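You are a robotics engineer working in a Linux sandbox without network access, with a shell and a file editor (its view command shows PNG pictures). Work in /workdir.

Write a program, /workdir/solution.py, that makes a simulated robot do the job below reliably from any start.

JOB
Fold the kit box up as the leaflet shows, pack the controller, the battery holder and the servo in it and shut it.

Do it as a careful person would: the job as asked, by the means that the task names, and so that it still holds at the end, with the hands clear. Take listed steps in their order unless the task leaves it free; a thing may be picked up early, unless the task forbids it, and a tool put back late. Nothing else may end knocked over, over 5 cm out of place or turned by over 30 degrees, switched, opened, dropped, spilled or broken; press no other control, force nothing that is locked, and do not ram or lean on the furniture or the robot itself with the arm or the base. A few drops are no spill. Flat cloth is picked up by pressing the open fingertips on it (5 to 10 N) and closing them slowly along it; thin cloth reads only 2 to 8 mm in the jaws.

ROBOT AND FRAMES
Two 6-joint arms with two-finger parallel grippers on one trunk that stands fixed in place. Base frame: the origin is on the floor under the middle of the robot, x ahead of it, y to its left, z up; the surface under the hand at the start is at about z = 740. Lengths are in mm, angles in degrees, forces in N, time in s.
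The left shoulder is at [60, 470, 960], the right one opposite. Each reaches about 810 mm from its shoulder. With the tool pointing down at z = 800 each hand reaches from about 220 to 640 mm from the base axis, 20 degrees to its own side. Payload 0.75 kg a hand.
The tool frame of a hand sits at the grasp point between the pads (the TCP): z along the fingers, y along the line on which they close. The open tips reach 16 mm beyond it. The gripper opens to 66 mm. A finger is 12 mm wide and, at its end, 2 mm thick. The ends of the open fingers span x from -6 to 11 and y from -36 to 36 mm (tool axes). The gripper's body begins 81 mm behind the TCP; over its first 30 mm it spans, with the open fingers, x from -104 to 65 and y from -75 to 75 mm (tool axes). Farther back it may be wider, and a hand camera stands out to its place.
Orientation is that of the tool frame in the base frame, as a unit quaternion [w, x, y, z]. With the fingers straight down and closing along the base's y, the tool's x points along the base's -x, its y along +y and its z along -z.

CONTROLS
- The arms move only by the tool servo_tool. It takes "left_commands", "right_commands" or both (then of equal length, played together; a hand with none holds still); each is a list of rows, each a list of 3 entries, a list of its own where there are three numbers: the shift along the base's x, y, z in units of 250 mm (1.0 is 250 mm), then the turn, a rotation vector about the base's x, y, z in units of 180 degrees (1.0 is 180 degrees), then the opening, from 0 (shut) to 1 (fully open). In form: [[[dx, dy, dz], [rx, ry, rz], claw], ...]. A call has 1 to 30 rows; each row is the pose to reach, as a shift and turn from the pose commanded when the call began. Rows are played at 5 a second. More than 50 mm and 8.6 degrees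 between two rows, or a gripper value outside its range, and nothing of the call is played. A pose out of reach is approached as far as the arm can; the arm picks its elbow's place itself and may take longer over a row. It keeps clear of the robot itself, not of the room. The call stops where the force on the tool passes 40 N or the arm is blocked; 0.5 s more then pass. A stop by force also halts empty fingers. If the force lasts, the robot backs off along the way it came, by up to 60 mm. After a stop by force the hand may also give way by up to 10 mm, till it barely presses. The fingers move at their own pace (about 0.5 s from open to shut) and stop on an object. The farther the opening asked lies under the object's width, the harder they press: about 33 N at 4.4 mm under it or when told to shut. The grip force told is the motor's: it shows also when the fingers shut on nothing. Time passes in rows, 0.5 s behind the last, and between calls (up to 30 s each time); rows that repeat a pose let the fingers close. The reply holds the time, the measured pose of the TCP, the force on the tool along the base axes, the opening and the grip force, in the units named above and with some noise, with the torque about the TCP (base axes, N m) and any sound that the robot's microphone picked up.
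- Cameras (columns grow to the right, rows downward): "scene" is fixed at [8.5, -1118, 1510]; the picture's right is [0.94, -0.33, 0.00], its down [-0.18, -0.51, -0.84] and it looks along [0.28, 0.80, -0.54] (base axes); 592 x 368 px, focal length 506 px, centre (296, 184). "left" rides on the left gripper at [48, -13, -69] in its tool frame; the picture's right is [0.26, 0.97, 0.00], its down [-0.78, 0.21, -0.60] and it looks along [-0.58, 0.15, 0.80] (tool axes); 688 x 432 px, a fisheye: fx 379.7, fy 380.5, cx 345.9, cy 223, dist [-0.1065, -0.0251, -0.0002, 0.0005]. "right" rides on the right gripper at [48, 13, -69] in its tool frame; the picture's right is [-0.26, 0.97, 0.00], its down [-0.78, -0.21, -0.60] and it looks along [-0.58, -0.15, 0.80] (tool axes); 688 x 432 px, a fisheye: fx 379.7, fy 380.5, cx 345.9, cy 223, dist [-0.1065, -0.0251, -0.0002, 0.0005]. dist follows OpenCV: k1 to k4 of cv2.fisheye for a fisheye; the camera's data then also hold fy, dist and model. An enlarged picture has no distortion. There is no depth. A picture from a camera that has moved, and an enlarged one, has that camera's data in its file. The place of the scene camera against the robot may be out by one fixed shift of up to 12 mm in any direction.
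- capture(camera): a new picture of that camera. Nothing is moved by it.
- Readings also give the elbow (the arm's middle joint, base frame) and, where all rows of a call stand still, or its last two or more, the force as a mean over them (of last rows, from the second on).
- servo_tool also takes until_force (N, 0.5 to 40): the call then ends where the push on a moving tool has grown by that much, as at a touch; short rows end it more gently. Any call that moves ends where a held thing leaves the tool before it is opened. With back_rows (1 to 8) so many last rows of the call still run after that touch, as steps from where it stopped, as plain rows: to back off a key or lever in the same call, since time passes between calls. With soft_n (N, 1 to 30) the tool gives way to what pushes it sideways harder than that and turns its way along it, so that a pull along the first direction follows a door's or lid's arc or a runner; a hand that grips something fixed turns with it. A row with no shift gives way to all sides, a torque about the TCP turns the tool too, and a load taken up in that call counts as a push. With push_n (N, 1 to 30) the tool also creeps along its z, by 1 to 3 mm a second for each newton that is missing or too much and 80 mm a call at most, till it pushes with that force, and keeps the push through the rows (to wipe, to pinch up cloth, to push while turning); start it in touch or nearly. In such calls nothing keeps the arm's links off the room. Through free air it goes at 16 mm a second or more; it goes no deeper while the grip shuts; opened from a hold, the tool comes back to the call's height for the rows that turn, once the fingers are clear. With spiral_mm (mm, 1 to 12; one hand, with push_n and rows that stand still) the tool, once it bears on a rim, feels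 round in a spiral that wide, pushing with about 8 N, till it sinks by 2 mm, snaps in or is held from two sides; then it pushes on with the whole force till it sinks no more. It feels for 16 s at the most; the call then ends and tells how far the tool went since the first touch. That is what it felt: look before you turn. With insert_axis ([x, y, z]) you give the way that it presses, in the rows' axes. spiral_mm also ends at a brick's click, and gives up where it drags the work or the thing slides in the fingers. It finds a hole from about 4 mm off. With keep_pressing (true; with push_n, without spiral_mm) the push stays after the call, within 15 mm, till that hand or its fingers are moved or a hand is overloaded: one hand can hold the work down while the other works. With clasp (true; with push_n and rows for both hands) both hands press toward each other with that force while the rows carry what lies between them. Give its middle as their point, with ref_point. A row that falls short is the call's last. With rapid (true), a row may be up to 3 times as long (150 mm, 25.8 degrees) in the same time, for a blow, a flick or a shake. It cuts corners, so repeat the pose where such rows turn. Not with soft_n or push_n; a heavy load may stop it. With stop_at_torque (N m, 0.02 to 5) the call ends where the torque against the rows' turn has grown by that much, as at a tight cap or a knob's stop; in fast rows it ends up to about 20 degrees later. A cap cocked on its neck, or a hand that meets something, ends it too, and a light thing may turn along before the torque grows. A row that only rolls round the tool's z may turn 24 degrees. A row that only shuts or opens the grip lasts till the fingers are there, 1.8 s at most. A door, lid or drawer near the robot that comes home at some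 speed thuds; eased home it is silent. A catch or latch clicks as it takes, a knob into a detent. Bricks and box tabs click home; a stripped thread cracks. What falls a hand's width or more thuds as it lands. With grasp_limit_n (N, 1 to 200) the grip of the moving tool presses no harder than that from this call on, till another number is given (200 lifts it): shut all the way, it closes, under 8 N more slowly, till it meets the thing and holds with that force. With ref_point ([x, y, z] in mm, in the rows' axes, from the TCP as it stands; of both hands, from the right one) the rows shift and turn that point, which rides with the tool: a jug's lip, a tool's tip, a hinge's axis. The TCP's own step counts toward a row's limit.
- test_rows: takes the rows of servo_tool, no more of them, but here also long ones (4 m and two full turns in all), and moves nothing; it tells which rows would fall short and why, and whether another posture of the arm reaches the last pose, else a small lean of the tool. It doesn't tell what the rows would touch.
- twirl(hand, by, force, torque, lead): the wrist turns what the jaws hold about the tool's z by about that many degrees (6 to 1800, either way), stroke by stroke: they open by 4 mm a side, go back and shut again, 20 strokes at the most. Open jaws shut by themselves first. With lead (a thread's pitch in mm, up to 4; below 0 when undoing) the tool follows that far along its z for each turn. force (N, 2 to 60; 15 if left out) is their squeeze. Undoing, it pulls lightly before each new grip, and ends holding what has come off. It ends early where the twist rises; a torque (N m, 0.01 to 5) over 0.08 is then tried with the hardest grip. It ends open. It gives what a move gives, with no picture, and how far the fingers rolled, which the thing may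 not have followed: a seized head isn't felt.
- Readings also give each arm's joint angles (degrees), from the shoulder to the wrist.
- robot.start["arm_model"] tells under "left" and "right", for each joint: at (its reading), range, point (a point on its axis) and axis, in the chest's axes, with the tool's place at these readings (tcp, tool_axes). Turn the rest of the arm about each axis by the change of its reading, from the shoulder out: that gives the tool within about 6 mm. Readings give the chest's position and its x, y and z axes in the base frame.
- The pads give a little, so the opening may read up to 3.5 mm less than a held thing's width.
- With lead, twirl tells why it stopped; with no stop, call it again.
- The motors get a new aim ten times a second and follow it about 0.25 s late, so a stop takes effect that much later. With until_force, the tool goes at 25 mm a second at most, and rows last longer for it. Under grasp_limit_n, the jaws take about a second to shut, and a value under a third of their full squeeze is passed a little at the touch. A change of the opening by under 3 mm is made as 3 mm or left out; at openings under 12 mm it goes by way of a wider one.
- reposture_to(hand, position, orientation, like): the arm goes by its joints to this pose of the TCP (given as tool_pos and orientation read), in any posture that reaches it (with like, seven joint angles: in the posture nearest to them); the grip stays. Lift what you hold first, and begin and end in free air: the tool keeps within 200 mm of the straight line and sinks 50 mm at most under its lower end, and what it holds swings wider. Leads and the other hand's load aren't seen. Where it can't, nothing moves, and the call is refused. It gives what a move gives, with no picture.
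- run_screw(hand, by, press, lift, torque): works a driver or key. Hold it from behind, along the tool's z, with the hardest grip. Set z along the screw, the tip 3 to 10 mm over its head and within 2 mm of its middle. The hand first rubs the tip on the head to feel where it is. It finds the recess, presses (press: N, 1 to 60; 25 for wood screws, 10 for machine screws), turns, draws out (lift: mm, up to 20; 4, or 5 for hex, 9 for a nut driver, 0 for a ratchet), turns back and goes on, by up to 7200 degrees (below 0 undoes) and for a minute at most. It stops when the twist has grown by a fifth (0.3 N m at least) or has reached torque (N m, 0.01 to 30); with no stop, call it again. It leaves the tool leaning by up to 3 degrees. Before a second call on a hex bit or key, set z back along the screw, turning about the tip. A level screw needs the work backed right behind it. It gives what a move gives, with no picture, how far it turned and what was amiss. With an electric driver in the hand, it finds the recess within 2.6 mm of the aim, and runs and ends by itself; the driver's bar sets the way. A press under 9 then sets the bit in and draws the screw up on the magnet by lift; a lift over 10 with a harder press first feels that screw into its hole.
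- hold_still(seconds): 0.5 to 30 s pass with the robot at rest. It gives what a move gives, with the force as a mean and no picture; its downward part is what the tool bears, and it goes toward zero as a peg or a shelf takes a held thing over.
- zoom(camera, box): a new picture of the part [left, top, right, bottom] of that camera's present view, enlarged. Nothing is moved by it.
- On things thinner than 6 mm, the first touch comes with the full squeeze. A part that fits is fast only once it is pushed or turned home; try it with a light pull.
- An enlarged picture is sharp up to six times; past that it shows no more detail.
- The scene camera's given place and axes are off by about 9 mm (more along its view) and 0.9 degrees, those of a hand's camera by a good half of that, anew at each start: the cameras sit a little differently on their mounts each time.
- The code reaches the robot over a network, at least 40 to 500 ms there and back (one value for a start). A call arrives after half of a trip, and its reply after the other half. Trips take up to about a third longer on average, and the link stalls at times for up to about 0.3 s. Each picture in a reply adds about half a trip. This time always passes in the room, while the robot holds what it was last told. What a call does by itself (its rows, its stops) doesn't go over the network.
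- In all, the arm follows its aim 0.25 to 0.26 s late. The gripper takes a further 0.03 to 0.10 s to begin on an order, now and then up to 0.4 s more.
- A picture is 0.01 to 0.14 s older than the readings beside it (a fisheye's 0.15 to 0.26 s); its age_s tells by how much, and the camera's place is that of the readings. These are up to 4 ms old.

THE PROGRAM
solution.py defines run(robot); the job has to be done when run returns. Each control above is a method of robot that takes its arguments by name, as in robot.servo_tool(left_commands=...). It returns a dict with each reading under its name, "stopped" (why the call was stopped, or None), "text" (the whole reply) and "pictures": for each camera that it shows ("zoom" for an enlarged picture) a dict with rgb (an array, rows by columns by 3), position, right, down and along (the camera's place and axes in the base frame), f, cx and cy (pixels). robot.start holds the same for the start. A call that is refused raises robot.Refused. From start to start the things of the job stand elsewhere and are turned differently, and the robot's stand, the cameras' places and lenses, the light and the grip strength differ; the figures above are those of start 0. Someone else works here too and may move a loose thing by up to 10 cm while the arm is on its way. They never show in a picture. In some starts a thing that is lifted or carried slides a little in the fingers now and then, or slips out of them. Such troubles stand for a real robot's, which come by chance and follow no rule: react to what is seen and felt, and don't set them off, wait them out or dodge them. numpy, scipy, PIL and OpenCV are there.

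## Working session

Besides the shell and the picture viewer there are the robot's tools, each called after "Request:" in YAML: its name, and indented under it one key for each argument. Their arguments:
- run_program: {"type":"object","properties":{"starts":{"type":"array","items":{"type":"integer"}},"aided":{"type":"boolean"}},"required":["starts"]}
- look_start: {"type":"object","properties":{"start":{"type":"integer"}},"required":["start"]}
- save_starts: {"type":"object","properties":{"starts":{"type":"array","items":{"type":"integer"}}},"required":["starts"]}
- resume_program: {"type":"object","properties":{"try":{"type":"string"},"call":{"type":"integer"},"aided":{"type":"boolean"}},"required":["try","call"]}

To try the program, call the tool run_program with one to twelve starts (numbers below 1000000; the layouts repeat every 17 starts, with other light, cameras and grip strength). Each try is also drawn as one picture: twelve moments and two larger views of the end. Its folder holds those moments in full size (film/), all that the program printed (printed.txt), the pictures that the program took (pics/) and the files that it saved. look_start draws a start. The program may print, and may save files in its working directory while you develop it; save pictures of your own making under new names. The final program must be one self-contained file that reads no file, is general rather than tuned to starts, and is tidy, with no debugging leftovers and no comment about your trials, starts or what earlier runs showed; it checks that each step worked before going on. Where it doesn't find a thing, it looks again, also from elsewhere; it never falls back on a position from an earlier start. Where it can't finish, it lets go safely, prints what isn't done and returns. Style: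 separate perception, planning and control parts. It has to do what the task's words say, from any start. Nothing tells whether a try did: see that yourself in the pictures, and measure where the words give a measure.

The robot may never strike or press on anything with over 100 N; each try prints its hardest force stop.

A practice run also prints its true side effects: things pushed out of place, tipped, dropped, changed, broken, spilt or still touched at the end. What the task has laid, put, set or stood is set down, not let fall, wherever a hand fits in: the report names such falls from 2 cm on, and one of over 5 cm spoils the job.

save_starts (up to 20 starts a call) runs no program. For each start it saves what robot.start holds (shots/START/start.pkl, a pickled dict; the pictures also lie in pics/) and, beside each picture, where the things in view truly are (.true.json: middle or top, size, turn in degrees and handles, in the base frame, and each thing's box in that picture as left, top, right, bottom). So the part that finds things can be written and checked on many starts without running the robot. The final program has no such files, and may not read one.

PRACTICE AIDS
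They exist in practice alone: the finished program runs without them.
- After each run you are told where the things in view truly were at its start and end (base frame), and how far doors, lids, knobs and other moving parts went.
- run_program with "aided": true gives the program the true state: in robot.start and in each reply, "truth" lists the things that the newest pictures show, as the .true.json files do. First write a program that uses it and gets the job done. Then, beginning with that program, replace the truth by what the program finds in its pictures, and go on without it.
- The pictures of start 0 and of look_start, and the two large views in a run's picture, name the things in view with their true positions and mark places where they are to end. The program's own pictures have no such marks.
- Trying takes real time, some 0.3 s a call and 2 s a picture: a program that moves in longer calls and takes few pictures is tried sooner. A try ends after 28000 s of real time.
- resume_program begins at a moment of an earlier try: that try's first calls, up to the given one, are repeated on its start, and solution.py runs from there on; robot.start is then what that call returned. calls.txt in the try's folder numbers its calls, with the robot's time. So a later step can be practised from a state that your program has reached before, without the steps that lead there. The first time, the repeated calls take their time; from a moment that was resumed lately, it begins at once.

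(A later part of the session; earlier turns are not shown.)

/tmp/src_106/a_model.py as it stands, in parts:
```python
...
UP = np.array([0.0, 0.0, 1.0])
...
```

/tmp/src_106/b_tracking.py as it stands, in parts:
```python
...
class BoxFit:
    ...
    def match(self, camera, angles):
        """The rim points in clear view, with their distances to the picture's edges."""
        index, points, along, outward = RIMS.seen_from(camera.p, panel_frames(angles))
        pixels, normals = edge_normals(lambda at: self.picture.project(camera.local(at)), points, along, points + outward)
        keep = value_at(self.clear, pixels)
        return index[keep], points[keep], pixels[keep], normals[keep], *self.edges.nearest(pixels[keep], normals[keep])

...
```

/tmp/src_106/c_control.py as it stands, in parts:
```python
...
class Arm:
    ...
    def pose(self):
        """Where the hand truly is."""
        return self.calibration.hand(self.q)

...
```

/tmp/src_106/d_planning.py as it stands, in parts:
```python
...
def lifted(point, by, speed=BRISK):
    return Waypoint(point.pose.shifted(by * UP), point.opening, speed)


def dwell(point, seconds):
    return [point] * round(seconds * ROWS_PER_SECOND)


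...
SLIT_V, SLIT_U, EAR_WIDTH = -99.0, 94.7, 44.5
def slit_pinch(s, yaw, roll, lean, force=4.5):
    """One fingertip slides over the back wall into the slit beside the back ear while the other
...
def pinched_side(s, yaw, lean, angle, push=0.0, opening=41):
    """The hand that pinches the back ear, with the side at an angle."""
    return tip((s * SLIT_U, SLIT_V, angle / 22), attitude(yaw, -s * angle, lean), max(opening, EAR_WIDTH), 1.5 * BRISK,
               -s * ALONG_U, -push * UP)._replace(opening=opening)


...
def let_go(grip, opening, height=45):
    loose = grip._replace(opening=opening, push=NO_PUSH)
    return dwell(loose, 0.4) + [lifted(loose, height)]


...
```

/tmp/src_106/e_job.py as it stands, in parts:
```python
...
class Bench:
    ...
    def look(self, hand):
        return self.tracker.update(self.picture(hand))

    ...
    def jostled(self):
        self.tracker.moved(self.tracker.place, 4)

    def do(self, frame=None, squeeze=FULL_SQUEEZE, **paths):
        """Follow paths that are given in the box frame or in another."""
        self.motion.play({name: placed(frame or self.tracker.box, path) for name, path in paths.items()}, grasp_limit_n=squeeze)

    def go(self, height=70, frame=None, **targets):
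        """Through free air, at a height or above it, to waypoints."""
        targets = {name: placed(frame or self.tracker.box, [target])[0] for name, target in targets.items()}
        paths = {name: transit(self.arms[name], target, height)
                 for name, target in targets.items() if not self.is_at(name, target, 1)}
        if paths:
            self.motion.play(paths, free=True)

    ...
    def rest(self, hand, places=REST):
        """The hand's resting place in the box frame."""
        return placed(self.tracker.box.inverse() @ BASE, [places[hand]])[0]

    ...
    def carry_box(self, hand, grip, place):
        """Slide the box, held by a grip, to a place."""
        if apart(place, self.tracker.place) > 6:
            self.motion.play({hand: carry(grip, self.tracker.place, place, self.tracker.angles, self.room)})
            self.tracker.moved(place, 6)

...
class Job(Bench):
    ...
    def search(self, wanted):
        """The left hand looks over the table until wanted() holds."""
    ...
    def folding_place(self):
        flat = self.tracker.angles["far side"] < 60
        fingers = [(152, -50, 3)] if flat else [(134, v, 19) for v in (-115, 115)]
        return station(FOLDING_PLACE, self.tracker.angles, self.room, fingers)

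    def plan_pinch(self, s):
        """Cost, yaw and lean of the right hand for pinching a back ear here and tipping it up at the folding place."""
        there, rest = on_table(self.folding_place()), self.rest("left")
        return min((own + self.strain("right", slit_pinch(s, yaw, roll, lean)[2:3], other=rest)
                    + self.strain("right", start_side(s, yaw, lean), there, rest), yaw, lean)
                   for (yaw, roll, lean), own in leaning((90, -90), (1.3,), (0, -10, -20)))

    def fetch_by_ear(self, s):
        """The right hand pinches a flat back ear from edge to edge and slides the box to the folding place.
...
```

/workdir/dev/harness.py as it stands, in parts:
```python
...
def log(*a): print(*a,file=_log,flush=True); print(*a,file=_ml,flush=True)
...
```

```bash
cd /workdir && cat src/c_control.py; cat dev/exp.py dev/e1.py dev/build.py dev/pinch.py dev/m.sh
```

```text
# ----------------------------------------------------------------------------------------
# Control
# ----------------------------------------------------------------------------------------

Waypoint = namedtuple("Waypoint", "pose opening speed push", defaults=[np.zeros(3)])
ROWS_PER_SECOND = 5
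ROWS_PER_CALL = 30
FAST, BRISK, SLOW, CREEP = 160.0, 70.0, 35.0, 15.0


class Stopped(Failed):
    """A move was stopped by the robot."""


class Trailing:
    """Learns how far an arm's joints come to rest from their command.

    A joint stays behind by its friction's play and sags under the arm's weight. The command itself
    is known only up to a fixed shift and turn, since rows are relative. A Kalman filter estimates
    [shift 3, turn 3, play 6, the shoulder's play by load 1, bias 6, sag 4] from the ends of moves
    through free air."""

    def __init__(self, side):
        self.side = side
        self.x = np.r_[1, 0, 8, 0, -0.3, 0, 0.16, 0.5, 0.5, 0.11, 0.21, 0.2, 0.06, np.zeros(6), 0.13, 0.1, 0.26, 0.05]
        self.P = np.diag(np.r_[2, 2, 4, 0.4, 0.2, 0.2, 0.03, 0.1, 0.07, [0.04] * 3, 0.01, [0.07] * 6,
                               0.015, 0.02, 0.08, 0.1] ** 2)

    def offsets(self, q, sense):
        """Matrix from play, bias and sag to the joints' offsets."""
        load = weight_torques(self.side, q)
        return np.hstack([-np.diag(sense), -np.diag(load * sense)[:, 1:2], np.eye(6), np.diag(load)[:, 1:5]])

    def command(self, q, sense, push):
        """Pose to command so that the joints, turning in the given sense, arrive at q and the
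        fingertips push with the given force."""
        aim = q - self.offsets(q, sense) @ self.x[6:]
        if push.any():
            aim += push @ jacobian(self.side, q)[:3] / JOINT_STIFFNESS
        pose = forward(self.side, aim)
        return Pose(pose.p - self.x[:3], pose.R @ turn(-self.x[3:6]))

    def learn(self, wanted, sense, reached):
        back = np.linalg.inv(jacobian(self.side, wanted))
        H = np.hstack([back[:, :3], back[:, 3:] @ forward(self.side, wanted).R, self.offsets(wanted, sense)])
        noise = back @ np.diag([0.65] * 3 + [0.25] * 3) ** 2 @ back.T + np.diag(0.07 + (sense == 0) * 0.7) ** 2
        self.P += np.diag(np.r_[[0.1] * 3, np.zeros(10), [0.02] * 3, [0.04] * 3, np.zeros(4)] ** 2)
        miss, spread = wrap(reached - wanted), H @ self.P @ H.T + noise
        surprise = max(1, miss @ np.linalg.solve(spread, miss) / 15)
        gain = self.P @ H.T @ np.linalg.inv(surprise * spread)
        self.x = self.x + gain @ miss
        self.P = self.P - gain @ H @ self.P

    def doubt_command(self):
        self.P[:6, :6] += np.diag([3.0] * 3 + [0.4] * 3) ** 2


class Arm:
    """One arm: turns paths of the true hand into rows for the motors."""

    def __init__(self, name, start, calibration):
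        self.name, self.side, self.calibration = name, SIDES[name], calibration
        self.trailing = Trailing(self.side)
        self.note(start)
        self.commanded = Pose(read_pose(start, name).p, DOWN)
        self.goal, self.opening, self.push = self.pose, min(self.width, FULL_OPENING), np.zeros(3)
        self.wanted, self.sense, self.jaws = self.q, np.zeros(6), self.opening

    def note(self, reply):
        self.q = inverse(self.side, read_pose(reply, self.name))
        self.width = reply[self.name + "_gripper_width"]

    @property
    def pose(self):
        """Where the hand truly is."""
        return self.calibration.hand(self.q)

    def margin(self, pose):
        return joint_margin(self.calibration.joints(pose))

    def sample(self, path):
        """Hand poses and openings along the path, one for each row."""
        samples, pose, opening, push = [], self.goal, self.opening, self.push
        for point in path:
            twist = pose.twist_to(point.pose)
            length = max(np.linalg.norm(twist[:3]), np.linalg.norm(twist[3:] @ pose.R * [3.5, 3.5, 1.8]))
            count = max(1, int(np.ceil(length / point.speed * ROWS_PER_SECOND - 0.2)))
            samples += [(pose.nudged(twist * part), opening + (point.opening - opening) * part, push + (point.push - push) * part)
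                        for part in np.arange(1, count + 1) / count]
            pose, opening, push = point.pose, point.opening, point.push
        return samples

    def rows(self, samples):
        """Rows for one call, each joint led by its play."""
        rows, origin = [], self.commanded @ Pose(-TCP_TO_TIP)
        for pose, opening, push in samples:
            q = self.calibration.joints(pose) if np.abs(self.goal.twist_to(pose)).max() > 1e-3 else self.wanted
            moving = np.abs(q - self.wanted) > 0.04
            self.sense = np.where(moving, np.sign(q - self.wanted), self.sense)
            self.wanted = np.where(moving, q, self.wanted)
            self.commanded = self.trailing.command(self.wanted, self.sense, push)
            twist = origin.twist_to(self.commanded @ Pose(-TCP_TO_TIP))
            if abs(opening - self.jaws) > 3 or not 0 < opening < FULL_OPENING:
                self.jaws = float(min(opening, FULL_OPENING) * (opening > 7))
            rows.append([(twist[:3] / 250).tolist(), (twist[3:] / 180).tolist(), self.jaws / FULL_OPENING])
            self.goal, self.opening, self.push = pose, opening, push
        return rows

    def rebase(self):
        """A stop leaves a command that just holds the hand where it is."""
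        self.trailing.doubt_command()
        self.commanded = self.trailing.command(self.q, np.zeros(6), np.zeros(3))

    def give_up_goal(self):
        self.goal, self.push, self.wanted, self.sense = self.pose, np.zeros(3), self.q, np.zeros(6)


class Motion:
    """Plays paths on one arm or on both together."""

    def __init__(self, robot, calibrations):
        self.robot = robot
        self.arms = {name: Arm(name, robot.start, calibrations[name]) for name in SIDES}
        self.clicks = 0

    def play(self, paths, free=False, **options):
        """Follow {arm name: [Waypoint]}. With free, the paths end in free air and the arms'
        trailing is learnt there."""
        samples = {name: self.arms[name].sample(path) for name, path in paths.items()}
        count = max(map(len, samples.values())) + (2 if free else 0)
        for name, poses in samples.items():
            if min(self.arms[name].margin(pose) for pose, _, _ in poses[::-2]) < min(0, joint_margin(self.arms[name].q) - 2):
                raise Failed(f"the {name} arm cannot reach")
            poses += [poses[-1]] * (count - len(poses))
        done = 0
        while done < count:
            size = -(-(count - done) // -(-(count - done) // ROWS_PER_CALL))
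            reply = self.send({name: poses[done:done + size] for name, poses in samples.items()}, options)
            reason = reply["stopped"] or next((key for key in reply if "out of reach" in key), None)
            done += self.carry_on(reason, samples, count, free) if reason else size
        for name in paths if free else ():
            arm = self.arms[name]
            arm.trailing.learn(arm.wanted, arm.sense, arm.q)

    def send(self, samples, options):
        before = {name: self.arms[name].commanded for name in samples}
        rows = {name + "_commands": self.arms[name].rows(poses) for name, poses in samples.items()}
        try:
            reply = self.robot.servo_tool(rapid=True, **rows, **options)
        except self.robot.Refused as refusal:
            for name, commanded in before.items():
                self.arms[name].commanded = commanded
                self.arms[name].give_up_goal()
            raise Stopped(str(refusal)) from refusal
        self.clicks += sum(key.count("click") + str(value).count("click") for key, value in reply.items() if "heard" in key)
        for arm in self.arms.values():
            arm.note(reply)
        return reply

    def carry_on(self, reason, samples, count, free):
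        """The rows played before a stop. Card that gives between the fingers while it is folded reads as
        a lost load, after which both arms take their paths and pushes up again; any other stop is raised."""
        row = not free and re.search(r"row (\d+).*left the tool", reason)
        for name, arm in self.arms.items():
            arm.rebase()
            samples.setdefault(name, [(arm.goal, arm.opening, arm.push)] * count)
            if not row:
                arm.give_up_goal()
        if not row:
            raise Stopped(reason)
        return max(1, int(row[1]))
def exp(j,r): todo(j,0,retry=True)
def exp(j,r):
    j.release_front()
    B=j.tracker.box; p=B.apply([-30,125,0])
    with suppress(Failed): j.move_part('left','battery holder',lambda:[(p[0],p[1],j.tracker.place[2])],44,25)
    todo(j,16,retry=True)
import sys,glob,base64
src=''.join(open(f).read() for f in sorted(glob.glob('/workdir/src/*.py')))
if len(sys.argv)>1:
    src+=open('/workdir/dev/harness.py').read()
    src+='STATE=%r\n'%(base64.b64encode(open(sys.argv[2],'rb').read()) if len(sys.argv)>2 else None)
    src+=open(sys.argv[1]).read()
open('/workdir/solution.py','w').write(src); compile(src,'s','exec')
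import glob,re,sys
for d in sorted(sum([glob.glob(f'/workdir/runs/{p}*') for p in sys.argv[1:]],[])):
    T=open(d+'/moves.txt').read(); T=T.split('## 6 ')[0]; out=[]
    for l in T.split('\n'):
        l=re.sub(r' +',' ',l).replace('[ ','[').replace(' ]',']')
        g=re.match(r' \d+ t\d+ r \[(-?\d+) (-\d+) (-?\d)\] e \[(\S+) \S+ (\S+)\] F \[\S+ \S+ (\S+)\] w([\d.]+)',l)
        if g and 100<abs(int(g[1]))<140 and -110<int(g[2])<-90: out.append(f"{'nf'[int(g[1])>0]}{g[7]}({float(g[4]):+.0f})")
        g=re.search(r'look r ok.* [nf]s=(\d+)/(\d+) [nf]be',l)
        if g and int(g[2])<40: out.append('>'+g[2])
    print(d.split('start')[-1],' '.join(out))
# m.sh RUN FROMSTEP [TOSTEP] [file]: compact log
f=$(ls -d /workdir/runs/$1* | tail -1)/${4:-moves.txt}
sed -n "/^## $2 /,/^## $((${3:-98}+1)) /p" $f | grep -v '^STATE' | sed -E 's/ +/ /g; s/\[ /[/g; s/ \]/]/g; s/ tilt 0//; s/stopped in //; s/: the held thing left.*/ slip/; s/\. / /g; s/\.\]/]/g'
```

```bash
cd /workdir && sh dev/m.sh 106_start423 4 5 | cut -c1-190 | head -90; cat runs/106_start423/printed.txt | grep -i "could not"; python3 dev/pinch.py 106 101
```

```text
## 4 raise one side
 27 t50 r~ [-119 -99 38] e [0.9 0.2 -2.5] F [4 1 7] w62.1 0N
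 27 t50 l~ [212 259 86] e [-1.8 -0.4 0] F [-5 12 3] w65.5 0N
[28] look r ok 155 0.82 [329.9 -213.2 27.3] T326,-215,28 
 29 t56 r [-119 -100 2] e [1.4 -0.9 1.5] F [2 -2 19] w44.2 12N
 30 t60 r [-18 83 4] e [-1.9 -1.4 -2.3] F [-10 -6 6] w44.2 10N
 !! 31 row 6 (right hand) slip
 32 t67 r [-124 -100 38] e [-0.6 -0.7 -2.5] F [0 -1 -9] w58.4 0N
[33] look r ok 155 0.79 [399.8 -55.4 -4.7] T396,-59,-4 ns=2/0 nbe=0/0
 34 t69 l [-15 173 98] e [1.4 -1.1 -1.7] F [13 -9 -6] w65.5 0N
 34 t69 r [-123 -102 50] e [-0.4 0.1 -4.1] F [7 13 -8] w66.0 0N
 35 t70 l [-17 179 110] e [0.2 -0.1 -0.8] F [12 -9 -6] w65.5 0N
 35 t70 r [-125 -106 63] e [-2.3 -0.7 -1.6] F [-2 -2 -10] w66.0 0N
 36 t72 r [-127 -113 100] e [-1.9 -1.2 -2.6] F [-2 -1 -10] w66.0 0N
 37 t75 l~ [-49 164 167] e [-0.4 0.6 -2.6] F [-13 13 -4] w65.5 0N
 37 t75 r~ [-17 -237 169] e [-1.9 0.8 -1] F [-12 -8 -3] w66.0 0N
[38] look l ok 273 0.96 [398.6 -57.2 -4.5] T396,-59,-4 nbe=0/0
[39] look r ok 222 0.85 [399.3 -57 -4.5] T396,-59,-4 nbe=-0/0
 40 t80 r~ [-122 -101 38] e [-1.7 -2.1 -1.2] F [2 4 6] w63.0 0N
 40 t80 l~ [-13 172 87] e [-0 0.7 0.7] F [1 -1 4] w65.5 0N
[41] look r ok 150 0.81 [399 -56.5 -4.6] T396,-59,-4 
 42 t85 r [-116 -100 2] e [4.2 -0.9 2.5] F [1 -5 18] w47.6 14N
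 43 t86 r [-122 -102 5] e [-1.9 -3.3 -4.4] F [2 8 -10] w61.6 0N
 44 t88 r~ [-119 -100 40] e [0.5 -1.1 0.3] F [1 2 5] w61.6 0N
[45] look r ok 150 0.86 [399.5 -56.3 -4.8] T397,-59,-4 
 46 t103 r [-115 -101 3] e [5.3 -2 2.8] F [0 -5 21] w49.0 18N
 47 t104 r [-121 -102 6] e [-0.8 -3 -3.7] F [1 3 -9] w61.9 0N
 48 t106 r~ [-120 -100 39] e [0.4 -0.7 0.5] F [2 3 6] w61.9 0N
[49] look r ok 153 0.81 [399.9 -56.2 -4.9] T397,-59,-4 
 50 t112 r [-128 -100 1] e [-7.9 -1.3 2.5] F [-8 -7 27] w45.1 11N
 51 t113 r [-122 -104 4] e [-2.3 -5.2 -4.5] F [-1 -1 -10] w62.1 0N
 52 t115 r~ [-118 -97 44] e [2.2 2.3 3.1] F [2 4 5] w62.1 0N
[53] look r ok 151 0.85 [399.2 -55.4 -4.6] T396,-58,-4 
 54 t120 r [-113 -99 3] e [6.6 0.1 2.7] F [4 3 13] w43.2 3N
 55 t122 r [-121 -100 6] e [-0.7 -1.5 -4.3] F [5 12 -10] w62.3 0N
 56 t123 l [-16 178 97] e [1 0.2 0.7] F [13 -9 -6] w65.5 0N
 56 t123 r [-118 -102 16] e [2.3 -2 -5] F [-2 -2 -8] w66.0 0N
 57 t125 l [-20 187 110] e [-1.6 2.4 -0.3] F [13 -7 -6] w65.5 0N
 57 t125 r [-117 -102 29] e [1 -0 -2.1] F [0 0 -9] w66.0 0N
 58 t127 r [-114 -103 65] e [1.3 -1.8 -4.2] F [-2 -2 -10] w66.0 0N
 59 t130 l~ [-48 164 169] e [-0.4 0.9 -0.8] F [-13 13 -2] w65.5 0N
 59 t130 r~ [-15 -237 169] e [0.8 0.6 -1] F [12 10 -2] w66.0 0N
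[60] look l ok 275 0.96 [399.8 -56.2 -4.5] T397,-58,-4 
[61] look r ok 221 0.85 [400.2 -56 -4.5] T397,-58,-4 
 62 t134 r~ [-122 -100 41] e [-1.6 -0.6 1.8] F [1 3 7] w63.0 0N
 62 t134 l~ [-14 170 85] e [-0.3 -0.6 -1] F [4 -2 5] w65.5 0N
[63] look r ok 154 0.82 [400 -55.7 -4.6] T397,-58,-4 
 64 t140 r [-116 -99 2] e [4.4 -0.4 2.7] F [3 0 24] w48.3 17N
 65 t141 r [-124 -102 4] e [-4.2 -3 -5.4] F [1 3 -9] w62.3 0N
 66 t143 r~ [-119 -100 40] e [1.4 -0.6 0.3] F [1 4 6] w62.3 0N
[67] look r ok 152 0.85 [399.8 -55.6 -4.6] T397,-58,-4 
 68 t163 r [-115 -100 2] e [5.1 -1 2.6] F [3 -1 22] w50.1 18N
 69 t164 r [-120 -101 7] e [-0.2 -2.5 -2.6] F [6 12 -10] w62.1 0N
 70 t166 r~ [-122 -101 36] e [-1.5 -1.9 -2.2] F [0 0 6] w62.1 0N
[71] look r ok 149 0.81 [399.6 -55.7 -4.7] T396,-58,-4 
 72 t172 r [-129 -99 1] e [-9 0.1 2.8] F [-9 -3 29] w45.1 12N
 73 t174 r [-123 -102 4] e [-2.8 -2.8 -4.4] F [1 3 -9] w62.1 0N
 74 t176 r~ [-120 -99 42] e [0.1 0.4 1.9] F [1 4 6] w62.1 0N
[75] look r ok 150 0.85 [398 -53 -4.4] T395,-55,-4 
 76 t186 r [-116 -99 3] e [3.8 0.2 2.8] F [-3 -9 14] w42.1 3N
 77 t187 r [-122 -101 5] e [-2.3 -1.9 -5.8] F [4 4 -9] w61.9 0N
 78 t189 l [-14 173 92] e [0.4 -1.8 -1.3] F [11 -9 -6] w65.5 0N
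 78 t189 r [-121 -99 15] e [0.7 2.1 -5] F [-2 -3 -9] w66.0 0N
 79 t190 l [-15 179 104] e [0.9 -0.1 -1] F [12 -9 -5] w65.5 0N
 79 t190 r [-120 -97 26] e [1.2 1.7 -3.9] F [-1 -1 -8] w66.0 0N
 80 t192 r [-118 -97 63] e [0.6 -0.9 -2.7] F [-2 -2 -10] w66.0 0N
 81 t195 l~ [-46 159 170] e [0.2 -1.4 -0.2] F [-12 13 -3] w65.5 0N
 81 t195 r~ [-13 -240 168] e [1.5 -0.1 -2.1] F [11 9 -2] w66.0 0N
[82] look l ok 271 0.95 [399.8 -53.3 -4] T397,-55,-3 
[83] look r ok 220 0.85 [400.2 -53.2 -4] T397,-55,-3 
 84 t199 r~ [-123 -99 37] e [-2.7 -0 -2] F [2 4 6] w62.8 0N
 84 t199 l~ [-11 169 86] e [0.7 1.1 -0.1] F [2 -1 5] w65.5 0N
[85] look r ok 149 0.82 [400.2 -53 -4] T397,-55,-3 
 86 t204 r [-115 -100 2] e [4.5 -0.5 3.2] F [-2 -12 23] w47.6 17N
 87 t206 r [-122 -99 7] e [-1.6 -0.5 -2.3] F [4 8 -9] w61.6 0N
 88 t208 r~ [-118 -97 39] e [2.3 2.2 -0.6] F [2 4 7] w61.6 0N
[89] look r ok 146 0.85 [400.9 -52.7 -4.2] T398,-55,-3 
 90 t222 r [-115 -99 3] e [4.9 -0.2 2.8] F [1 -2 16] w47.6 14N
 91 t224 r [-122 -101 8] e [-1.8 -2 -2.2] F [5 9 -9] w61.6 0N
 92 t226 r~ [-119 -100 39] e [0.5 -1.1 0.5] F [3 3 6] w61.6 0N
[93] look r ok 152 0.81 [401.3 -52.7 -4.1] T398,-55,-3 
 94 t231 r [-127 -99 1] e [-7.5 -0.5 2.6] F [-10 -9 24] w45.1 12N
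 95 t233 r [-121 -102 6] e [-0.9 -3 -2.8] F [4 7 -9] w62.1 0N
 96 t235 r~ [-118 -99 42] e [2 -0.2 1.9] F [1 3 5] w62.1 0N
[97] look r ok 151 0.86 [403.2 -52.2 -4] T400,-54,-3 
 98 t240 r [-114 -97 3] e [6.2 1.8 2.8] F [-2 -11 12] w41.4 2N
 99 t242 r [-119 -97 9] e [1.2 2.3 -1.9] F [1 2 -10] w62.3 0N
 100 t243 l [-18 174 93] e [-0.2 -1.4 -2.1] F [12 -9 -6] w65.5 0N
 100 t243 r [-118 -97 20] e [0.1 -0.2 -3.2] F [-3 -2 -9] w66.0 0N
 101 t244 l [-19 179 105] e [0.7 -1.1 -1.4] F [12 -8 -6] w65.5 0N
Could not raise one side: it lies flat again.
Could not raise one side: the fingers get no hold of the ear.
Could not raise one side: the fingers get no hold of the ear.
Could not raise one side: the fingers get no hold of the ear.
Could not raise one side: the fingers get no hold of the ear.
Could not raise the other side: it lies flat again.
Could not pack the controller: the left hand has shut on 0 mm, not on 50 mm.
400 f44.4(-3) >16 n44.4(+2) >19
401 f41.8(-2) f61.8(+1) f44.4(-3) >19 n44.4(+2) >20
402 f45.0(+0) f61.8(-1) f44.4(-3) n51.6(+0) n61.8(-2) n44.7(+4) >0 n44.4(+2) >20
403 f44.1(-4) >0 n44.5(+3) >20 f44.3(+1) >19
404 n44.2(+3) >21 f44.6(+3) >19
405 f44.5(-2) >18 n44.1(+3) n44.1(-1) >0 n44.5(-4) >20
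406 n43.5(+0) n54.2(+0) n44.4(+2) >19 f44.4(+1) >19
407 f44.1(-3) f44.4(-3) f42.9(+0) f61.5(-2) f44.4(-4) >19 n44.4(+2) >20
408 n44.0(+4) >21 f44.4(+0) >19
409 f42.6(-2) f61.7(-1) f44.6(-4) >19 n44.6(+2) >20
410 f44.4(-2) >18 n44.0(+4) >1 n44.2(+3) >20
411 f44.5(-4) >17 n44.5(+3) >19
412 n44.3(+3) >16 f44.6(+1) >19
413 f44.4(-3) >16 n49.0(+4) n62.0(-3) n44.5(+2) >19
414 f44.5(-2) >14 n44.5(+2) >20
415 f44.4(-4) >19 n44.0(+2) n44.0(+2) >21
416 f44.8(+0) f61.8(-2) f44.5(-4) >15 n44.5(+3) n44.5(-0) >19
417 f44.4(-3) >19 n44.4(+2) >20
418 f44.1(-3) >0 n44.5(+3) >20 f44.5(+3) >19
419 f43.9(-4) f61.9(-3) f44.5(-4) >19 n44.5(+3) >19
420 f44.2(-2) >0 n44.2(+4) >0 n44.5(+4) >19 f44.5(+0) >20
421 n44.5(+2) >19 f42.3(+0) f61.9(-1) f44.5(-3) >17
422 f44.6(-2) >16 n50.2(+4) n62.0(-2) n44.6(+2) >15
423 n44.2(+1) >0 n47.6(+4) n61.6(-2) n49.0(+5) n61.9(-1) n45.1(-8) n62.1(-2) n43.2(+7) n62.3(-1) n48.3(+4) n62.3(-4) n50.1(+5) n62.1(-0) n45.1(-9) n62.1(-3) n42.1(+4) n61.9(-2) n47.6(+4) n61.6(-2) n47.6(+5) n61.6(-2) n45.1(-8) n62.1(-1) n41.4(+6) n62.3(+1) n49.9(+6) n62.1(-2) n47.6(+4) n61.6(-3) n42.8(+1) n61.9(-2) n42.6(+4) n62.6(-3) n49.9(+5) n61.9(-2) n44.6(+3) >19 f44.4(+1) f44.6(-0) >1 f47.4(-2) f62.3(-0) f41.9(+2) f44.6(+2) >16
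```

```bash
cd /workdir && cat dev/harness.py
```

```text
import pickle, base64, traceback, sys, types, time
np.set_printoptions(precision=1, suppress=True, linewidth=200)
def tname(n): return 'kit box '+{'front':'front wall','top':'wall top','inner':'inner wall','back':'back wall','flap':'lid flap'}.get(n,n.replace('far','left').replace('near','right').replace('wing','lid wing'))
def short(n): return ''.join(w[0] for w in n.split()) if ' ' in n else n
_log=open('log.txt','w'); _ml=open('moves.txt','w')
def log(*a): print(*a,file=_log,flush=True); print(*a,file=_ml,flush=True)
STD=('stopped','text','t','truth','pictures','chest position','chest axes','taken')
PICS=[]; LOOKS=[]; J=[None]
class Spy:
    def __init__(s,robot): s.n=0; s.t=0; s.attach(robot); s.scene={**robot.start['pictures']['scene'],'rgb':np.zeros((4,4,3))}
    def attach(s,robot): s.r=robot; s.start=robot.start; s.Refused=robot.Refused; s.truth=robot.start.get('truth')
    def __getstate__(s): return dict(n=s.n,t=s.t,scene=s.scene)
    def __setstate__(s,d): s.__dict__.update(d)
    def __getattr__(s,name):
        if name.startswith('__'): raise AttributeError(name)
        def f(**kw):
            r=getattr(s.r,name)(**kw); s.n+=1; s.truth=r.get('truth'); s.t=r.get('t',s.t)
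            if 'left_force' in r: s.lastr=r
            odd=[f'{k}: {v}' for k,v in r.items() if k not in STD and not k.startswith(('left_','right_')) and 'joints allow' not in k and 'times' not in k and not k.startswith('stop') and 'mean' not in k]
            if r['stopped'] or odd: log('  !!',s.n,(r['stopped'] or '')[:110],str(odd)[:200])
            for c,p in r['pictures'].items(): PICS.append((s.n,kw.get('camera'),p,s.truth)); cv2.imwrite(f'c{s.n:03d}_{c}.jpg',p['rgb'][...,::-1])
            return r
        return f
    def true(s):
        t={x['name']:x for x in s.truth or []}; b=t.get('kit box')
        return (f"box {b['centre']} {wrap(b['yaw']+180):.0f} tilt {b['tilt']} ".replace('.0','') if b else '')+' '.join(f"{short(h)}={t[tname(h)]['now']:.0f}" for h in HINGES if tname(h) in t and abs(t[tname(h)]['now'])>1.5)
    def snap(s,label,at=(0,0,25),size=330):
        pic=Picture('scene',s.scene); d=pic.told.local(J[0].tracker.box.apply(at)); u,v=pic.project(d); w=size/2*pic.focal[0]/d[2]
        s.zoom(camera='scene',box=[int(max(0,u-w)),int(max(0,v-w*.62)),int(min(592,u+w)),int(min(368,v+w*.62))]); log(f'[{s.n}] snap {label}:',s.true())
    def cam(s,c,label=''): s.capture(camera=c); log(f'[{s.n}] cam {label}:',s.true())
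_m=types.ModuleType('kit'); sys.modules['kit']=_m
def register():
    for k,v in list(globals().items()):
        if isinstance(v,type) and v.__module__==Pose.__init__.__module__ or isinstance(v,type) and issubclass(v,tuple) and hasattr(v,'_fields'):
            v.__module__='kit'; setattr(_m,k,v)
_update=Tracker.update
def _upd(s,picture,*a,**k):
    before=(s.x.copy(),s.P.copy()); t0=time.process_time(); ok=_update(s,picture,*a,**k); r=J[0].robot; t={x['name']:x for x in r.truth or []}; b=t.get('kit box')
    LOOKS.append(dict(n=r.n,x=before[0],P=before[1],after=s.x.copy(),ok=ok,sense=J[0].arms[picture.camera].sense,push=J[0].arms[picture.camera].push))
    log(f'[{r.n}] look {picture.camera[0]} {"ok" if ok else "FAIL"} {s.sighting.count} {s.sighting.support:.2f}',s.place,('T%d,%d,%d'%(*b['centre'][:2],wrap(b['yaw']+180)) if b else ''),' '.join(f"{short(h)}={a:.0f}"+('?' if s.doubt(h)>3 else '')+(f"/{t[tname(h)]['now']:.0f}" if tname(h) in t else '') for i,(h,a) in enumerate(s.angles.items()) if before[1][3+i,3+i]>4 or (tname(h) in t and abs(t[tname(h)]['now']-a)>3)))
    return ok
Tracker.update=_upd
_rows=Arm.rows; SAMP={}
def _r(s,samples): SAMP.setdefault(s.name,[]).extend(samples); return _rows(s,samples)
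Arm.rows=_r
_play=Motion.play; MOVES=[]
def _p(s,paths,free=False,**o):
    SAMP.clear()
    try: return _play(s,paths,free,**o)
    finally:
        B=J[0].tracker.box; r=s.robot
        MOVES.append(dict(n=r.n,x=J[0].tracker.x.copy(),s={n:[(p.p,p.R,g) for p,g,_ in SAMP.get(n,[(a.goal,a.opening,0)])] for n,a in s.arms.items()}))
        for n in paths:
            a=s.arms[n]; print(f'  {r.n} t{r.t:.0f} {n[0]}{"~" if free else " "}',B.local(a.pose.p).round().astype(int),'e',(a.pose.p-a.goal.p)@B.R,'F',(a.force@B.R).round().astype(int),f'w{a.width:.1f}',f"{getattr(r,'__dict__').get('lastr',{}).get(n+'_finger_force',0):.0f}N",file=_ml,flush=True)
Motion.play=_p
def save(name):
    j=J[0]; keep,j.postures=j.postures,{}; pickle.dump(j,open(f'state_{name}.pkl','wb')); j.postures=keep; log('STATE',name,'call',j.robot.n,'t',j.robot.t)
def run(robot):
    register()
    if STATE: j=pickle.loads(base64.b64decode(STATE)); j.robot.attach(robot)
    else: j=Job(Spy(robot))
    J[0]=j; T=j.tracker
    j.__dict__.setdefault('dropped',set()); j.postures=dict(PARTS)
    if len(T.x)<3+len(HINGES)+2*len(Calibration.SPREAD):
        T.x=np.insert(T.x,3,0); T.P=np.insert(np.insert(T.P,3,0,0),3,0,1); T.P[3,3]=.01; T.parts={n:slice(v.start+1,v.stop+1) for n,v in T.parts.items()}
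    try: exp(j,j.robot)
    except Exception: log(*[f"{f.name}:{f.lineno}" for f in traceback.extract_tb(sys.exc_info()[2])[2:]],repr(sys.exc_info()[1])[:200])
    pickle.dump(dict(pics=PICS,looks=LOOKS,moves=MOVES,cal=j.calibrations),open('rec.pkl','wb'))
def todo(j,a=0,b=99,retry=False):
    for k,(title,step) in list(enumerate(j.steps()))[a:b]:
        log('##',k,title)
        if retry: assert j.attempt(title,step)
        else: step()
        save(str(k+1))
    log('END',j.robot.true())
_scan=Job.scan
def _sc(s,picture):
    seen=_scan(s,picture); t={x['name']:x for x in s.robot.truth or []}
    if seen: print(f'[{s.robot.n}] scan',*[f"{n[:4]}{p[:3].round().astype(int)}"+('/%d,%d,%d'%(*t[n]['centre'][:2],wrap(t[n]['yaw']+90*(n=='servo'),180)) if n in t else '') for n,p in seen.items()],file=_ml,flush=True)
    return seen
Job.scan=_sc
_note=Arm.note
def _n(s,reply): _note(s,reply); s.force=np.array(reply[s.name+'_force'])
Arm.note=_n
```

```bash
cd /workdir && cat > dev/e1.py <<'EOF'
def exp(j,r):
    s=-1; right=j.arms['right']
    j.do(right=let_go(pinched_side(s,*j.fetch_by_ear(s),0),58))
    _, yaw, lean = j.plan_pinch(s); log('yaw lean',yaw,lean)
    for roll,force in ((1.5,4.5),(1.5,4.5),(0.3,4.5),(2.1,4.5),(1.5,2.7),(1.5,1.5),(1.5,0.5),(0.9,3)):
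        pinch = slit_pinch(s, yaw, roll, lean, force)
        j.go(right=lifted(pinch[0], 30), left=j.rest("left")); j.look('right')
        j.do(right=pinch); out=[right.width]
        for f in (4,2.5,1,-0.5,-2):
            if right.width<EAR_WIDTH+0.6: break
            j.do(right=dwell(pinch[-1]._replace(push=-f*UP),0.4)); out+=[f,right.width]
        log('PINCH',roll,force,out)
        j.do(right=let_go(pinch[2], pinch[2].opening, 10)); j.jostled()
EOF
python3 dev/build.py dev/e1.py runs/106_start423/state_4.pkl; grep STATE runs/106_start423/log.txt | head -6
```

```text
STATE 1 call 10 t 11.4
STATE 2 call 12 t 16.6
STATE 3 call 19 t 32.0
STATE 4 call 26 t 46.2
STATE 5 call 143 t 354.8
STATE 6 call 177 t 436.7
```

Request:
resume_program:
  try: "106_start423"
  call: 26
  aided: true

```text
start 423: the program ran to its end; ended at 147 s after 44 calls; force stops 0; side effects: none; picture: runs/107_start423/film.png
truly, at the start (base frame, mm): kit box middle [326.0, -215.0, 741.0], turned -152.0 degrees; controller middle [482.0, 69.0, 750.0], turned -122.0 degrees; kit box inside top [327.0, -217.0, 743.0], turned -152.0 degrees; battery holder middle [319.0, 242.0, 750.0], turned -173.0 degrees; servo middle [372.0, 62.0, 750.0], turned -17.0 degrees; kit box left front ear middle [376.0, -61.0, 741.0], turned to -0.0 degrees (shut 90.0, open 0.0); kit box inner wall middle [246.0, -66.0, 741.0], turned to -0.0 degrees (shut 90.0, open 0.0); kit box left side middle [429.0, -160.0, 741.0], turned to 0.0 degrees (shut 90.0, open 0.0); kit box wall top middle [259.0, -91.0, 741.0], turned to -0.0 degrees (shut 90.0, open 0.0); kit box back wall middle [379.0, -314.0, 741.0], turned to -0.0 degrees (shut 90.0, open 0.0); kit box front wall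 middle [273.0, -116.0, 741.0], turned to -0.0 degrees (shut 90.0, open 0.0); kit box left back ear middle [482.0, -259.0, 741.0], turned to 0.0 degrees (shut 90.0, open 0.0); kit box right side middle [223.0, -271.0, 741.0], turned to 0.0 degrees (shut 90.0, open 0.0); kit box right back ear middle [275.0, -369.0, 741.0], turned to 0.0 degrees (shut 90.0, open 0.0); kit box right front ear middle [170.0, -171.0, 741.0], turned to -0.0 degrees (shut 90.0, open 0.0); kit box lid middle [429.0, -409.0, 741.0], turned to 0.0 degrees (shut 90.0, open 0.0)
truly, at the end (base frame, mm): kit box middle [421.0, -73.0, 742.0], turned -176.0 degrees; controller middle [514.0, 295.0, 750.0], turned -77.0 degrees; kit box inside top [422.0, -74.0, 743.0], turned -176.0 degrees; battery holder middle [319.0, 242.0, 750.0], turned -173.0 degrees; servo middle [416.0, 275.0, 750.0], turned 27.0 degrees; kit box right back ear middle [312.0, -192.0, 742.0], turned to 0.4 degrees (shut 90.0, open 0.0); kit box right side middle [304.0, -80.0, 742.0], turned to 0.2 degrees (shut 90.0, open 0.0); kit box inner wall middle [410.0, 97.0, 742.0], turned to 0.0 degrees (shut 90.0, open 0.0); kit box wall top middle [412.0, 68.0, 742.0], turned to 0.0 degrees (shut 90.0, open 0.0); kit box front wall middle [414.0, 39.0, 742.0], turned to 0.0 degrees (shut 90.0, open 0.0); kit box back wall middle [429.0, -185.0, 742.0], turned to -0.0 degrees (shut 90.0, open 0.0); kit box right lid wing middle [330.0, -302.0, 742.0], turned to 0.1 degrees (shut 90.0, open 0.0); kit box right front ear middle [297.0, 32.0, 742.0], turned to 0.1 degrees (shut 90.0, open 0.0); kit box lid middle [436.0, -291.0, 741.0], turned to 0.0 degrees (shut 90.0, open 0.0); kit box left front ear middle [531.0, 47.0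, 742.0], turned to 0.3 degrees (shut 90.0, open 0.0); kit box left back ear middle [546.0, -176.0, 742.0], turned to 0.2 degrees (shut 90.0, open 0.0)
truly, parts that move: kit box left front ear turns from 90 (shut) to 0 (open) degrees: -0 at the start, -0 to 0.4 on the way, 0.3 at the end; kit box inner wall turns from 90 (shut) to 0 (open) degrees: -0 at the start, -0 to -0 on the way, 0 at the end; kit box left side turns from 90 (shut) to 0 (open) degrees: 0 at the start, 0 to 0.4 on the way, 0.4 at the end; kit box wall top turns from 90 (shut) to 0 (open) degrees: -0 at the start, -0 to -0 on the way, 0 at the end; kit box back wall turns from 90 (shut) to 0 (open) degrees: -0 at the start, -0.5 to 0.1 on the way, -0 at the end; kit box front wall turns from 90 (shut) to 0 (open) degrees: -0 at the start, -0 to 0.2 on the way, 0 at the end; kit box left back ear turns from 90 (shut) to 0 (open) degrees: 0 at the start, 0 to 0.2 on the way, 0.2 at the end; kit box right side turns from 90 (shut) to 0 (open) degrees: 0 at the start, -0.2 to 0.7 on the way, 0.2 at the end
```

```bash
cd /workdir && sed -E 's/ +/ /g; s/\[ /[/g; s/ \]/]/g' runs/107_start423/moves.txt | cut -c1-150
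```

```text
 27 t50 r~ [-119 -99 37] e [0.9 0.2 -3.] F [3 0 8] w62.1 0N
 27 t50 l~ [211 259 86] e [-2.2 -0.5 -0.6] F [-4 13 3] w65.5 0N
[28] look r ok 157 0.83 [329.9 -213.2 27.3] T326,-215,28 
 29 t56 r [-118 -100 1] e [1.5 -0.5 1.2] F [6 -3 17] w44.6 12N
 30 t60 r [-18 84 4] e [-1.8 -0.8 -2.2] F [-12 -7 5] w44.6 12N
 31 t62 r [-117 -99 44] e [-0.3 -0. -2.3] F [0 -1 -10] w57.5 0N
yaw lean 90 0
 32 t64 r~ [-123 -104 36] e [-3.5 -4.8 -3.] F [-2 -6 6] w61.6 0N
[33] look r ok 145 0.81 [400.7 -56.4 -4.4] T397,-60,-4 
 34 t69 r [-117 -100 1] e [2.9 -1. 1.6] F [1 -6 19] w44.6 12N
PINCH 1.5 4.5 [44.6]
 35 t70 r [-121 -102 6] e [-0.8 -3.1 -3.6] F [3 5 -10] w61.6 0N
 36 t72 r~ [-119 -98 41] e [0.5 1. 1.5] F [3 3 6] w61.6 0N
[37] look r ok 164 0.84 [404. -56.7 -4.] T402,-60,-3 
 38 t77 r [-115 -99 2] e [4.9 0.2 2.5] F [-3 -10 21] w48.1 18N
 39 t78 r [-115 -99 2] e [5. 0.3 2.5] F [-3 -9 17] w48.1 18N
 40 t80 r [-116 -98 1] e [3.6 1.3 1.8] F [-2 -7 12] w44.6 11N
PINCH 1.5 4.5 [48.1, 4, 48.1, 2.5, 44.6]
 41 t82 r [-118 -98 8] e [1.8 1.3 -1.6] F [3 6 -9] w61.6 0N
 42 t84 r~ [-121 -100 38] e [-0.9 -1.3 -1.5] F [1 1 6] w61.6 0N
[43] look r ok 149 0.82 [409.4 -58.7 -2.6] T409,-63,-2 
 44 t89 r [-117 -99 2] e [3.5 -0.2 2.5] F [1 -4 19] w44.2 6N
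PINCH 0.3 4.5 [44.2]
 45 t90 r [-122 -101 6] e [-1.7 -2.3 -4.1] F [2 6 -10] w62.1 0N
 46 t92 r~ [-119 -96 38] e [0.7 2.6 -0.4] F [3 4 6] w62.1 0N
[47] look r ok 158 0.82 [410.4 -58.7 -2.4] T410,-63,-2 
 48 t97 r [-116 -99 1] e [4.2 0.5 2.5] F [2 -1 19] w49.2 17N
 49 t98 r [-116 -99 1] e [4.2 0.5 2.5] F [2 1 17] w49.2 17N
 50 t100 r [-116 -99 1] e [4.1 0.5 2.5] F [5 5 16] w49.0 17N
 51 t101 r [-116 -99 1] e [4.1 0.5 2.5] F [1 -3 14] w48.8 16N
 52 t102 r [-116 -99 1] e [3.6 0.5 2.6] F [4 4 11] w48.1 15N
 53 t104 r [-117 -98 2] e [2.6 0.6 2.9] F [0 0 9] w44.4 5N
PINCH 2.1 4.5 [49.2, 4, 49.2, 2.5, 49.0, 1, 48.8, -0.5, 48.1, -2, 44.4]
 54 t106 r [-121 -100 7] e [-1.1 -0.8 -1.9] F [7 13 -9] w62.3 0N
 55 t108 r~ [-120 -98 39] e [-0.4 0.9 -0.5] F [2 4 6] w62.3 0N
[56] look r ok 158 0.83 [410.7 -58.5 -2.5] T410,-63,-2 
 57 t118 r [-117 -100 1] e [3.4 -0.9 1.9] F [-1 -4 15] w44.6 12N
PINCH 1.5 2.7 [44.6]
 58 t120 r [-120 -102 5] e [0.1 -2.8 -4.4] F [4 7 -9] w61.6 0N
 59 t122 r~ [-120 -98 40] e [0.2 0.5 1.2] F [2 3 6] w61.6 0N
[60] look r ok 157 0.83 [412.9 -61.6 -0.7] T413,-67,0 
 61 t128 r [-116 -99 1] e [3.5 -0.2 1.6] F [6 3 13] w44.6 13N
PINCH 1.5 1.5 [44.6]
 62 t129 r [-121 -102 5] e [-1.3 -2.7 -3.7] F [7 8 -9] w61.6 0N
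 63 t131 r~ [-121 -99 39] e [-0.7 0.2 -0.6] F [3 3 7] w61.6 0N
[64] look r ok 152 0.82 [415.9 -64.2 0.5] T416,-70,1 
 65 t137 r [-118 -100 1] e [1.9 -0.7 1.7] F [-2 -4 9] w44.6 13N
PINCH 1.5 0.5 [44.6]
 66 t138 r [-119 -103 8] e [0.5 -3.7 -1.6] F [8 8 -9] w61.6 0N
 67 t140 r~ [-119 -101 40] e [1. -1.6 0.5] F [2 2 5] w61.6 0N
[68] look r ok 154 0.82 [418.9 -66.1 1.6] T419,-72,3 
 69 t146 r [-116 -100 0] e [3.7 -1. 0.9] F [3 -2 14] w44.6 12N
PINCH 0.9 3 [44.6]
 70 t147 r [-121 -101 6] e [-0.8 -2. -3.6] F [9 9 -10] w61.6 0N
```

```bash
cd /workdir && cat > dev/pinch2.py <<'EOF'
import glob,re,sys
rows=[]
for d in sorted(sum([glob.glob(f'/workdir/runs/{p}*') for p in sys.argv[1:]],[])):
    try: T=open(d+'/moves.txt').read()
    except: continue
    if '## 4 ' not in T: continue
    T=T.split('## 4 ')[1].split('## 6 ')[0]; last=None
    L=[re.sub(r' +',' ',l).replace('[ ','[').replace(' ]',']') for l in T.split('\n')]
    for i,l in enumerate(L):
        g=re.match(r' \d+ t\d+ r \[(-?\d+) (-\d+) (-?\d)\] e \[(\S+) \S+ (\S+)\] F \[\S+ \S+ (\S+)\] w([\d.]+) (\d+)N',l)
        if g and 'look r' in L[i-1]: 
            s=1 if int(g[1])>0 else -1
            last=(d.split('/')[-1],'nf'[s>0],float(g[7]),int(g[8]),-s*float(g[4]),float(g[5]),g[6])
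        g=re.search(r'look r ok.* [nf]s=(-?\d+)\??/(-?\d+) [nf]be',l)
        if g and int(g[2])<40 and last: rows.append((int(g[2])>9,)+last); last=None
bad=[r for r in rows if not r[0]]; good=[r for r in rows if r[0]]
print(len(good),len(bad))
for r in bad: print(r[1:])
import collections
print(sorted(collections.Counter((r[3],r[4]) for r in good).items()))
EOF
python3 dev/pinch2.py 08 09 10
```

```text
100 17
('089_start143', 'f', 44.2, 14, 2.3, 2.1, '18')
('089_start144', 'n', 44.1, 15, 3.4, 2.4, '21')
('089_start147', 'f', 44.1, 16, 3.3, 2.3, '23')
('096_start216', 'n', 44.5, 7, 2.6, 2.4, '20')
('096_start217', 'n', 44.0, 12, 2.7, 1.7, '16')
('097_start300', 'f', 44.0, 20, 4.3, 2.4, '21')
('097_start302', 'n', 44.8, 8, 2.3, 1.5, '14')
('097_start306', 'n', 44.4, 12, 1.2, 2.1, '15')
('101_start402', 'n', 44.7, 16, 3.7, 1.0, '9')
('101_start403', 'f', 44.1, 16, 4.2, 3.2, '24')
('101_start405', 'n', 44.1, 16, 2.6, 2.2, '22')
('101_start410', 'n', 44.0, 20, 4.0, 2.4, '21')
('106_start418', 'f', 44.1, 13, 3.0, 2.1, '20')
('106_start420', 'f', 44.2, 15, 2.4, 3.2, '23')
('106_start420', 'n', 44.2, 13, 3.8, 2.9, '22')
('106_start423', 'n', 44.2, 12, 1.4, 1.5, '19')
('106_start423', 'f', 44.4, 12, -0.9, 1.4, '17')
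[((40.0, 6), 1), ((42.8, 7), 1), ((43.4, 8), 1), ((44.0, 15), 2), ((44.0, 20), 1), ((44.0, 22), 1), ((44.1, 8), 1), ((44.1, 11), 1), ((44.1, 13), 1), ((44.1, 19), 1), ((44.2, 14), 1), ((44.2, 15), 1), ((44.2, 17), 1), ((44.2, 21), 1), ((44.2, 26), 1), ((44.2, 27), 1), ((44.3, 17), 2), ((44.3, 20), 1), ((44.3, 23), 1), ((44.3, 26), 1), ((44.3, 27), 1), ((44.4, 14), 1), ((44.4, 15), 1), ((44.4, 16), 2), ((44.4, 17), 2), ((44.4, 18), 2), ((44.4, 19), 6), ((44.4, 20), 8), ((44.4, 25), 1), ((44.4, 26), 1), ((44.5, 13), 1), ((44.5, 14), 1), ((44.5, 15), 6), ((44.5, 16), 2), ((44.5, 17), 2), ((44.5, 18), 9), ((44.5, 19), 1), ((44.5, 20), 7), ((44.5, 21), 2), ((44.6, 12), 1), ((44.6, 13), 1), ((44.6, 14), 1), ((44.6, 16), 4), ((44.6, 17), 2), ((44.6, 18), 2), ((44.6, 19), 2), ((44.6, 20), 1), ((44.6, 21), 1), ((44.7, 11), 1), ((44.7, 12), 1), ((44.7, 14), 3), ((44.8, 12), 1), ((44.8, 13), 1)]
```

```bash
cd /workdir && cat > dev/e1.py <<'EOF'
def exp(j,r):
    s=-1; right=j.arms['right']
    j.do(right=let_go(pinched_side(s,*j.fetch_by_ear(s),0),58))
    _, yaw, lean = j.plan_pinch(s); log('yaw lean',yaw,lean)
    def st(): return f"{right.width}/{r.lastr['right_finger_force']:.0f}N/z{right.pose.p[2]-right.goal.p[2]:.1f}"
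    for k,(roll,force) in enumerate(((1.5,5.5),(1.5,5.5),(0.6,5.5),(0.6,5.5),(2.1,4.5),(2.1,4.5),(1.5,7),(1.5,7),(1.5,4.5),(1.5,4.5),(2.7,4.5),(2.7,4.5))):
        pinch = slit_pinch(s, yaw, roll, lean, force)
        j.go(right=lifted(pinch[0], 30), left=j.rest("left")); j.look('right')
        j.do(right=pinch); out=[st()]
        for f in (2.5,0.5,-1,-2.5):
            if right.width<EAR_WIDTH+0.6: break
            j.do(right=dwell(pinch[-1]._replace(push=-f*UP,opening=(41,44.5)[k%2]),0.6)+pinch[-3:]); out+=[f,st()]
        if 43.5<right.width<44.3:
            j.do(right=dwell(pinch[-1]._replace(opening=45.5),0.6)+pinch[-3:]); out+=['reseat',st()]
        log('PINCH',(41,44.5)[k%2],roll,force,*out)
        if abs(right.width-EAR_WIDTH)<0.6: j.carry_box("right", lifted(pinched_side(s, yaw, lean, 0), 5), j.folding_place())
        j.do(right=let_go(pinch[2], pinch[2].opening, 10)); j.jostled()
EOF
python3 dev/build.py dev/e1.py runs/106_start423/state_4.pkl
```

```text
(no output)
```

Request:
resume_program:
  try: "106_start423"
  call: 26
  aided: true

```text
start 423: the program ran to its end; ended at 211 s after 75 calls; force stops 0; side effects: none; picture: runs/108_start423/film.png
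truly, at the start (base frame, mm): kit box middle [326.0, -215.0, 741.0], turned -152.0 degrees; controller middle [482.0, 69.0, 750.0], turned -122.0 degrees; kit box inside top [327.0, -217.0, 743.0], turned -152.0 degrees; battery holder middle [319.0, 242.0, 750.0], turned -173.0 degrees; servo middle [372.0, 62.0, 750.0], turned -17.0 degrees; kit box left front ear middle [376.0, -61.0, 741.0], turned to -0.0 degrees (shut 90.0, open 0.0); kit box inner wall middle [246.0, -66.0, 741.0], turned to -0.0 degrees (shut 90.0, open 0.0); kit box left side middle [429.0, -160.0, 741.0], turned to 0.0 degrees (shut 90.0, open 0.0); kit box wall top middle [259.0, -91.0, 741.0], turned to -0.0 degrees (shut 90.0, open 0.0); kit box back wall middle [379.0, -314.0, 741.0], turned to -0.0 degrees (shut 90.0, open 0.0); kit box front wall middle [273.0, -116.0, 741.0], turned to -0.0 degrees (shut 90.0, open 0.0); kit box left back ear middle [482.0, -259.0, 741.0], turned to 0.0 degrees (shut 90.0, open 0.0); kit box right side middle [223.0, -271.0, 741.0], turned to 0.0 degrees (shut 90.0, open 0.0); kit box right back ear middle [275.0, -369.0, 741.0], turned to 0.0 degrees (shut 90.0, open 0.0); kit box right front ear middle [170.0, -171.0, 741.0], turned to -0.0 degrees (shut 90.0, open 0.0); kit box lid middle [429.0, -409.0, 741.0], turned to 0.0 degrees (shut 90.0, open 0.0)
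truly, at the end (base frame, mm): kit box middle [404.0, -54.0, 742.0], turned 178.0 degrees; controller middle [514.0, 295.0, 750.0], turned -77.0 degrees; kit box inside top [404.0, -55.0, 743.0], turned 178.0 degrees; battery holder middle [319.0, 242.0, 750.0], turned -173.0 degrees; servo middle [416.0, 275.0, 750.0], turned 27.0 degrees; kit box right back ear middle [283.0, -161.0, 742.0], turned to 0.4 degrees (shut 90.0, open 0.0); kit box inner wall middle [411.0, 116.0, 742.0], turned to 0.0 degrees (shut 90.0, open 0.0); kit box wall top middle [410.0, 88.0, 742.0], turned to 0.0 degrees (shut 90.0, open 0.0); kit box right side middle [287.0, -49.0, 742.0], turned to 0.5 degrees (shut 90.0, open 0.0); kit box front wall middle [409.0, 59.0, 742.0], turned to -0.0 degrees (shut 90.0, open 0.0); kit box right lid wing middle [289.0, -272.0, 742.0], turned to 0.2 degrees (shut 90.0, open 0.0); kit box back wall middle [400.0, -166.0, 742.0], turned to 0.0 degrees (shut 90.0, open 0.0); kit box right front ear middle [292.0, 63.0, 742.0], turned to 0.3 degrees (shut 90.0, open 0.0); kit box left front ear middle [526.0, 54.0, 742.0], turned to 0.3 degrees (shut 90.0, open 0.0); kit box lid middle [396.0, -273.0, 742.0], turned to -0.0 degrees (shut 90.0, open 0.0); kit box left side middle [522.0, -58.0, 742.0], turned to 0.2 degrees (shut 90.0, open 0.0)
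truly, parts that move: kit box left front ear turns from 90 (shut) to 0 (open) degrees: -0 at the start, -0 to 0.4 on the way, 0.3 at the end; kit box inner wall turns from 90 (shut) to 0 (open) degrees: -0 at the start, -0 to -0 on the way, 0 at the end; kit box left side turns from 90 (shut) to 0 (open) degrees: 0 at the start, 0 to 0.2 on the way, 0.2 at the end; kit box wall top turns from 90 (shut) to 0 (open) degrees: -0 at the start, -0 to 0.1 on the way, 0 at the end; kit box back wall turns from 90 (shut) to 0 (open) degrees: -0 at the start, -0.6 to 0.2 on the way, 0 at the end; kit box front wall turns from 90 (shut) to 0 (open) degrees: -0 at the start, -0 to 0.3 on the way, -0 at the end; kit box left back ear turns from 90 (shut) to 0 (open) degrees: 0 at the start, 0 to 0.1 on the way, 0.1 at the end; kit box right side turns from 90 (shut) to 0 (open) degrees: 0 at the start, -0.2 to 1.2 on the way, 0.5 at the end
```

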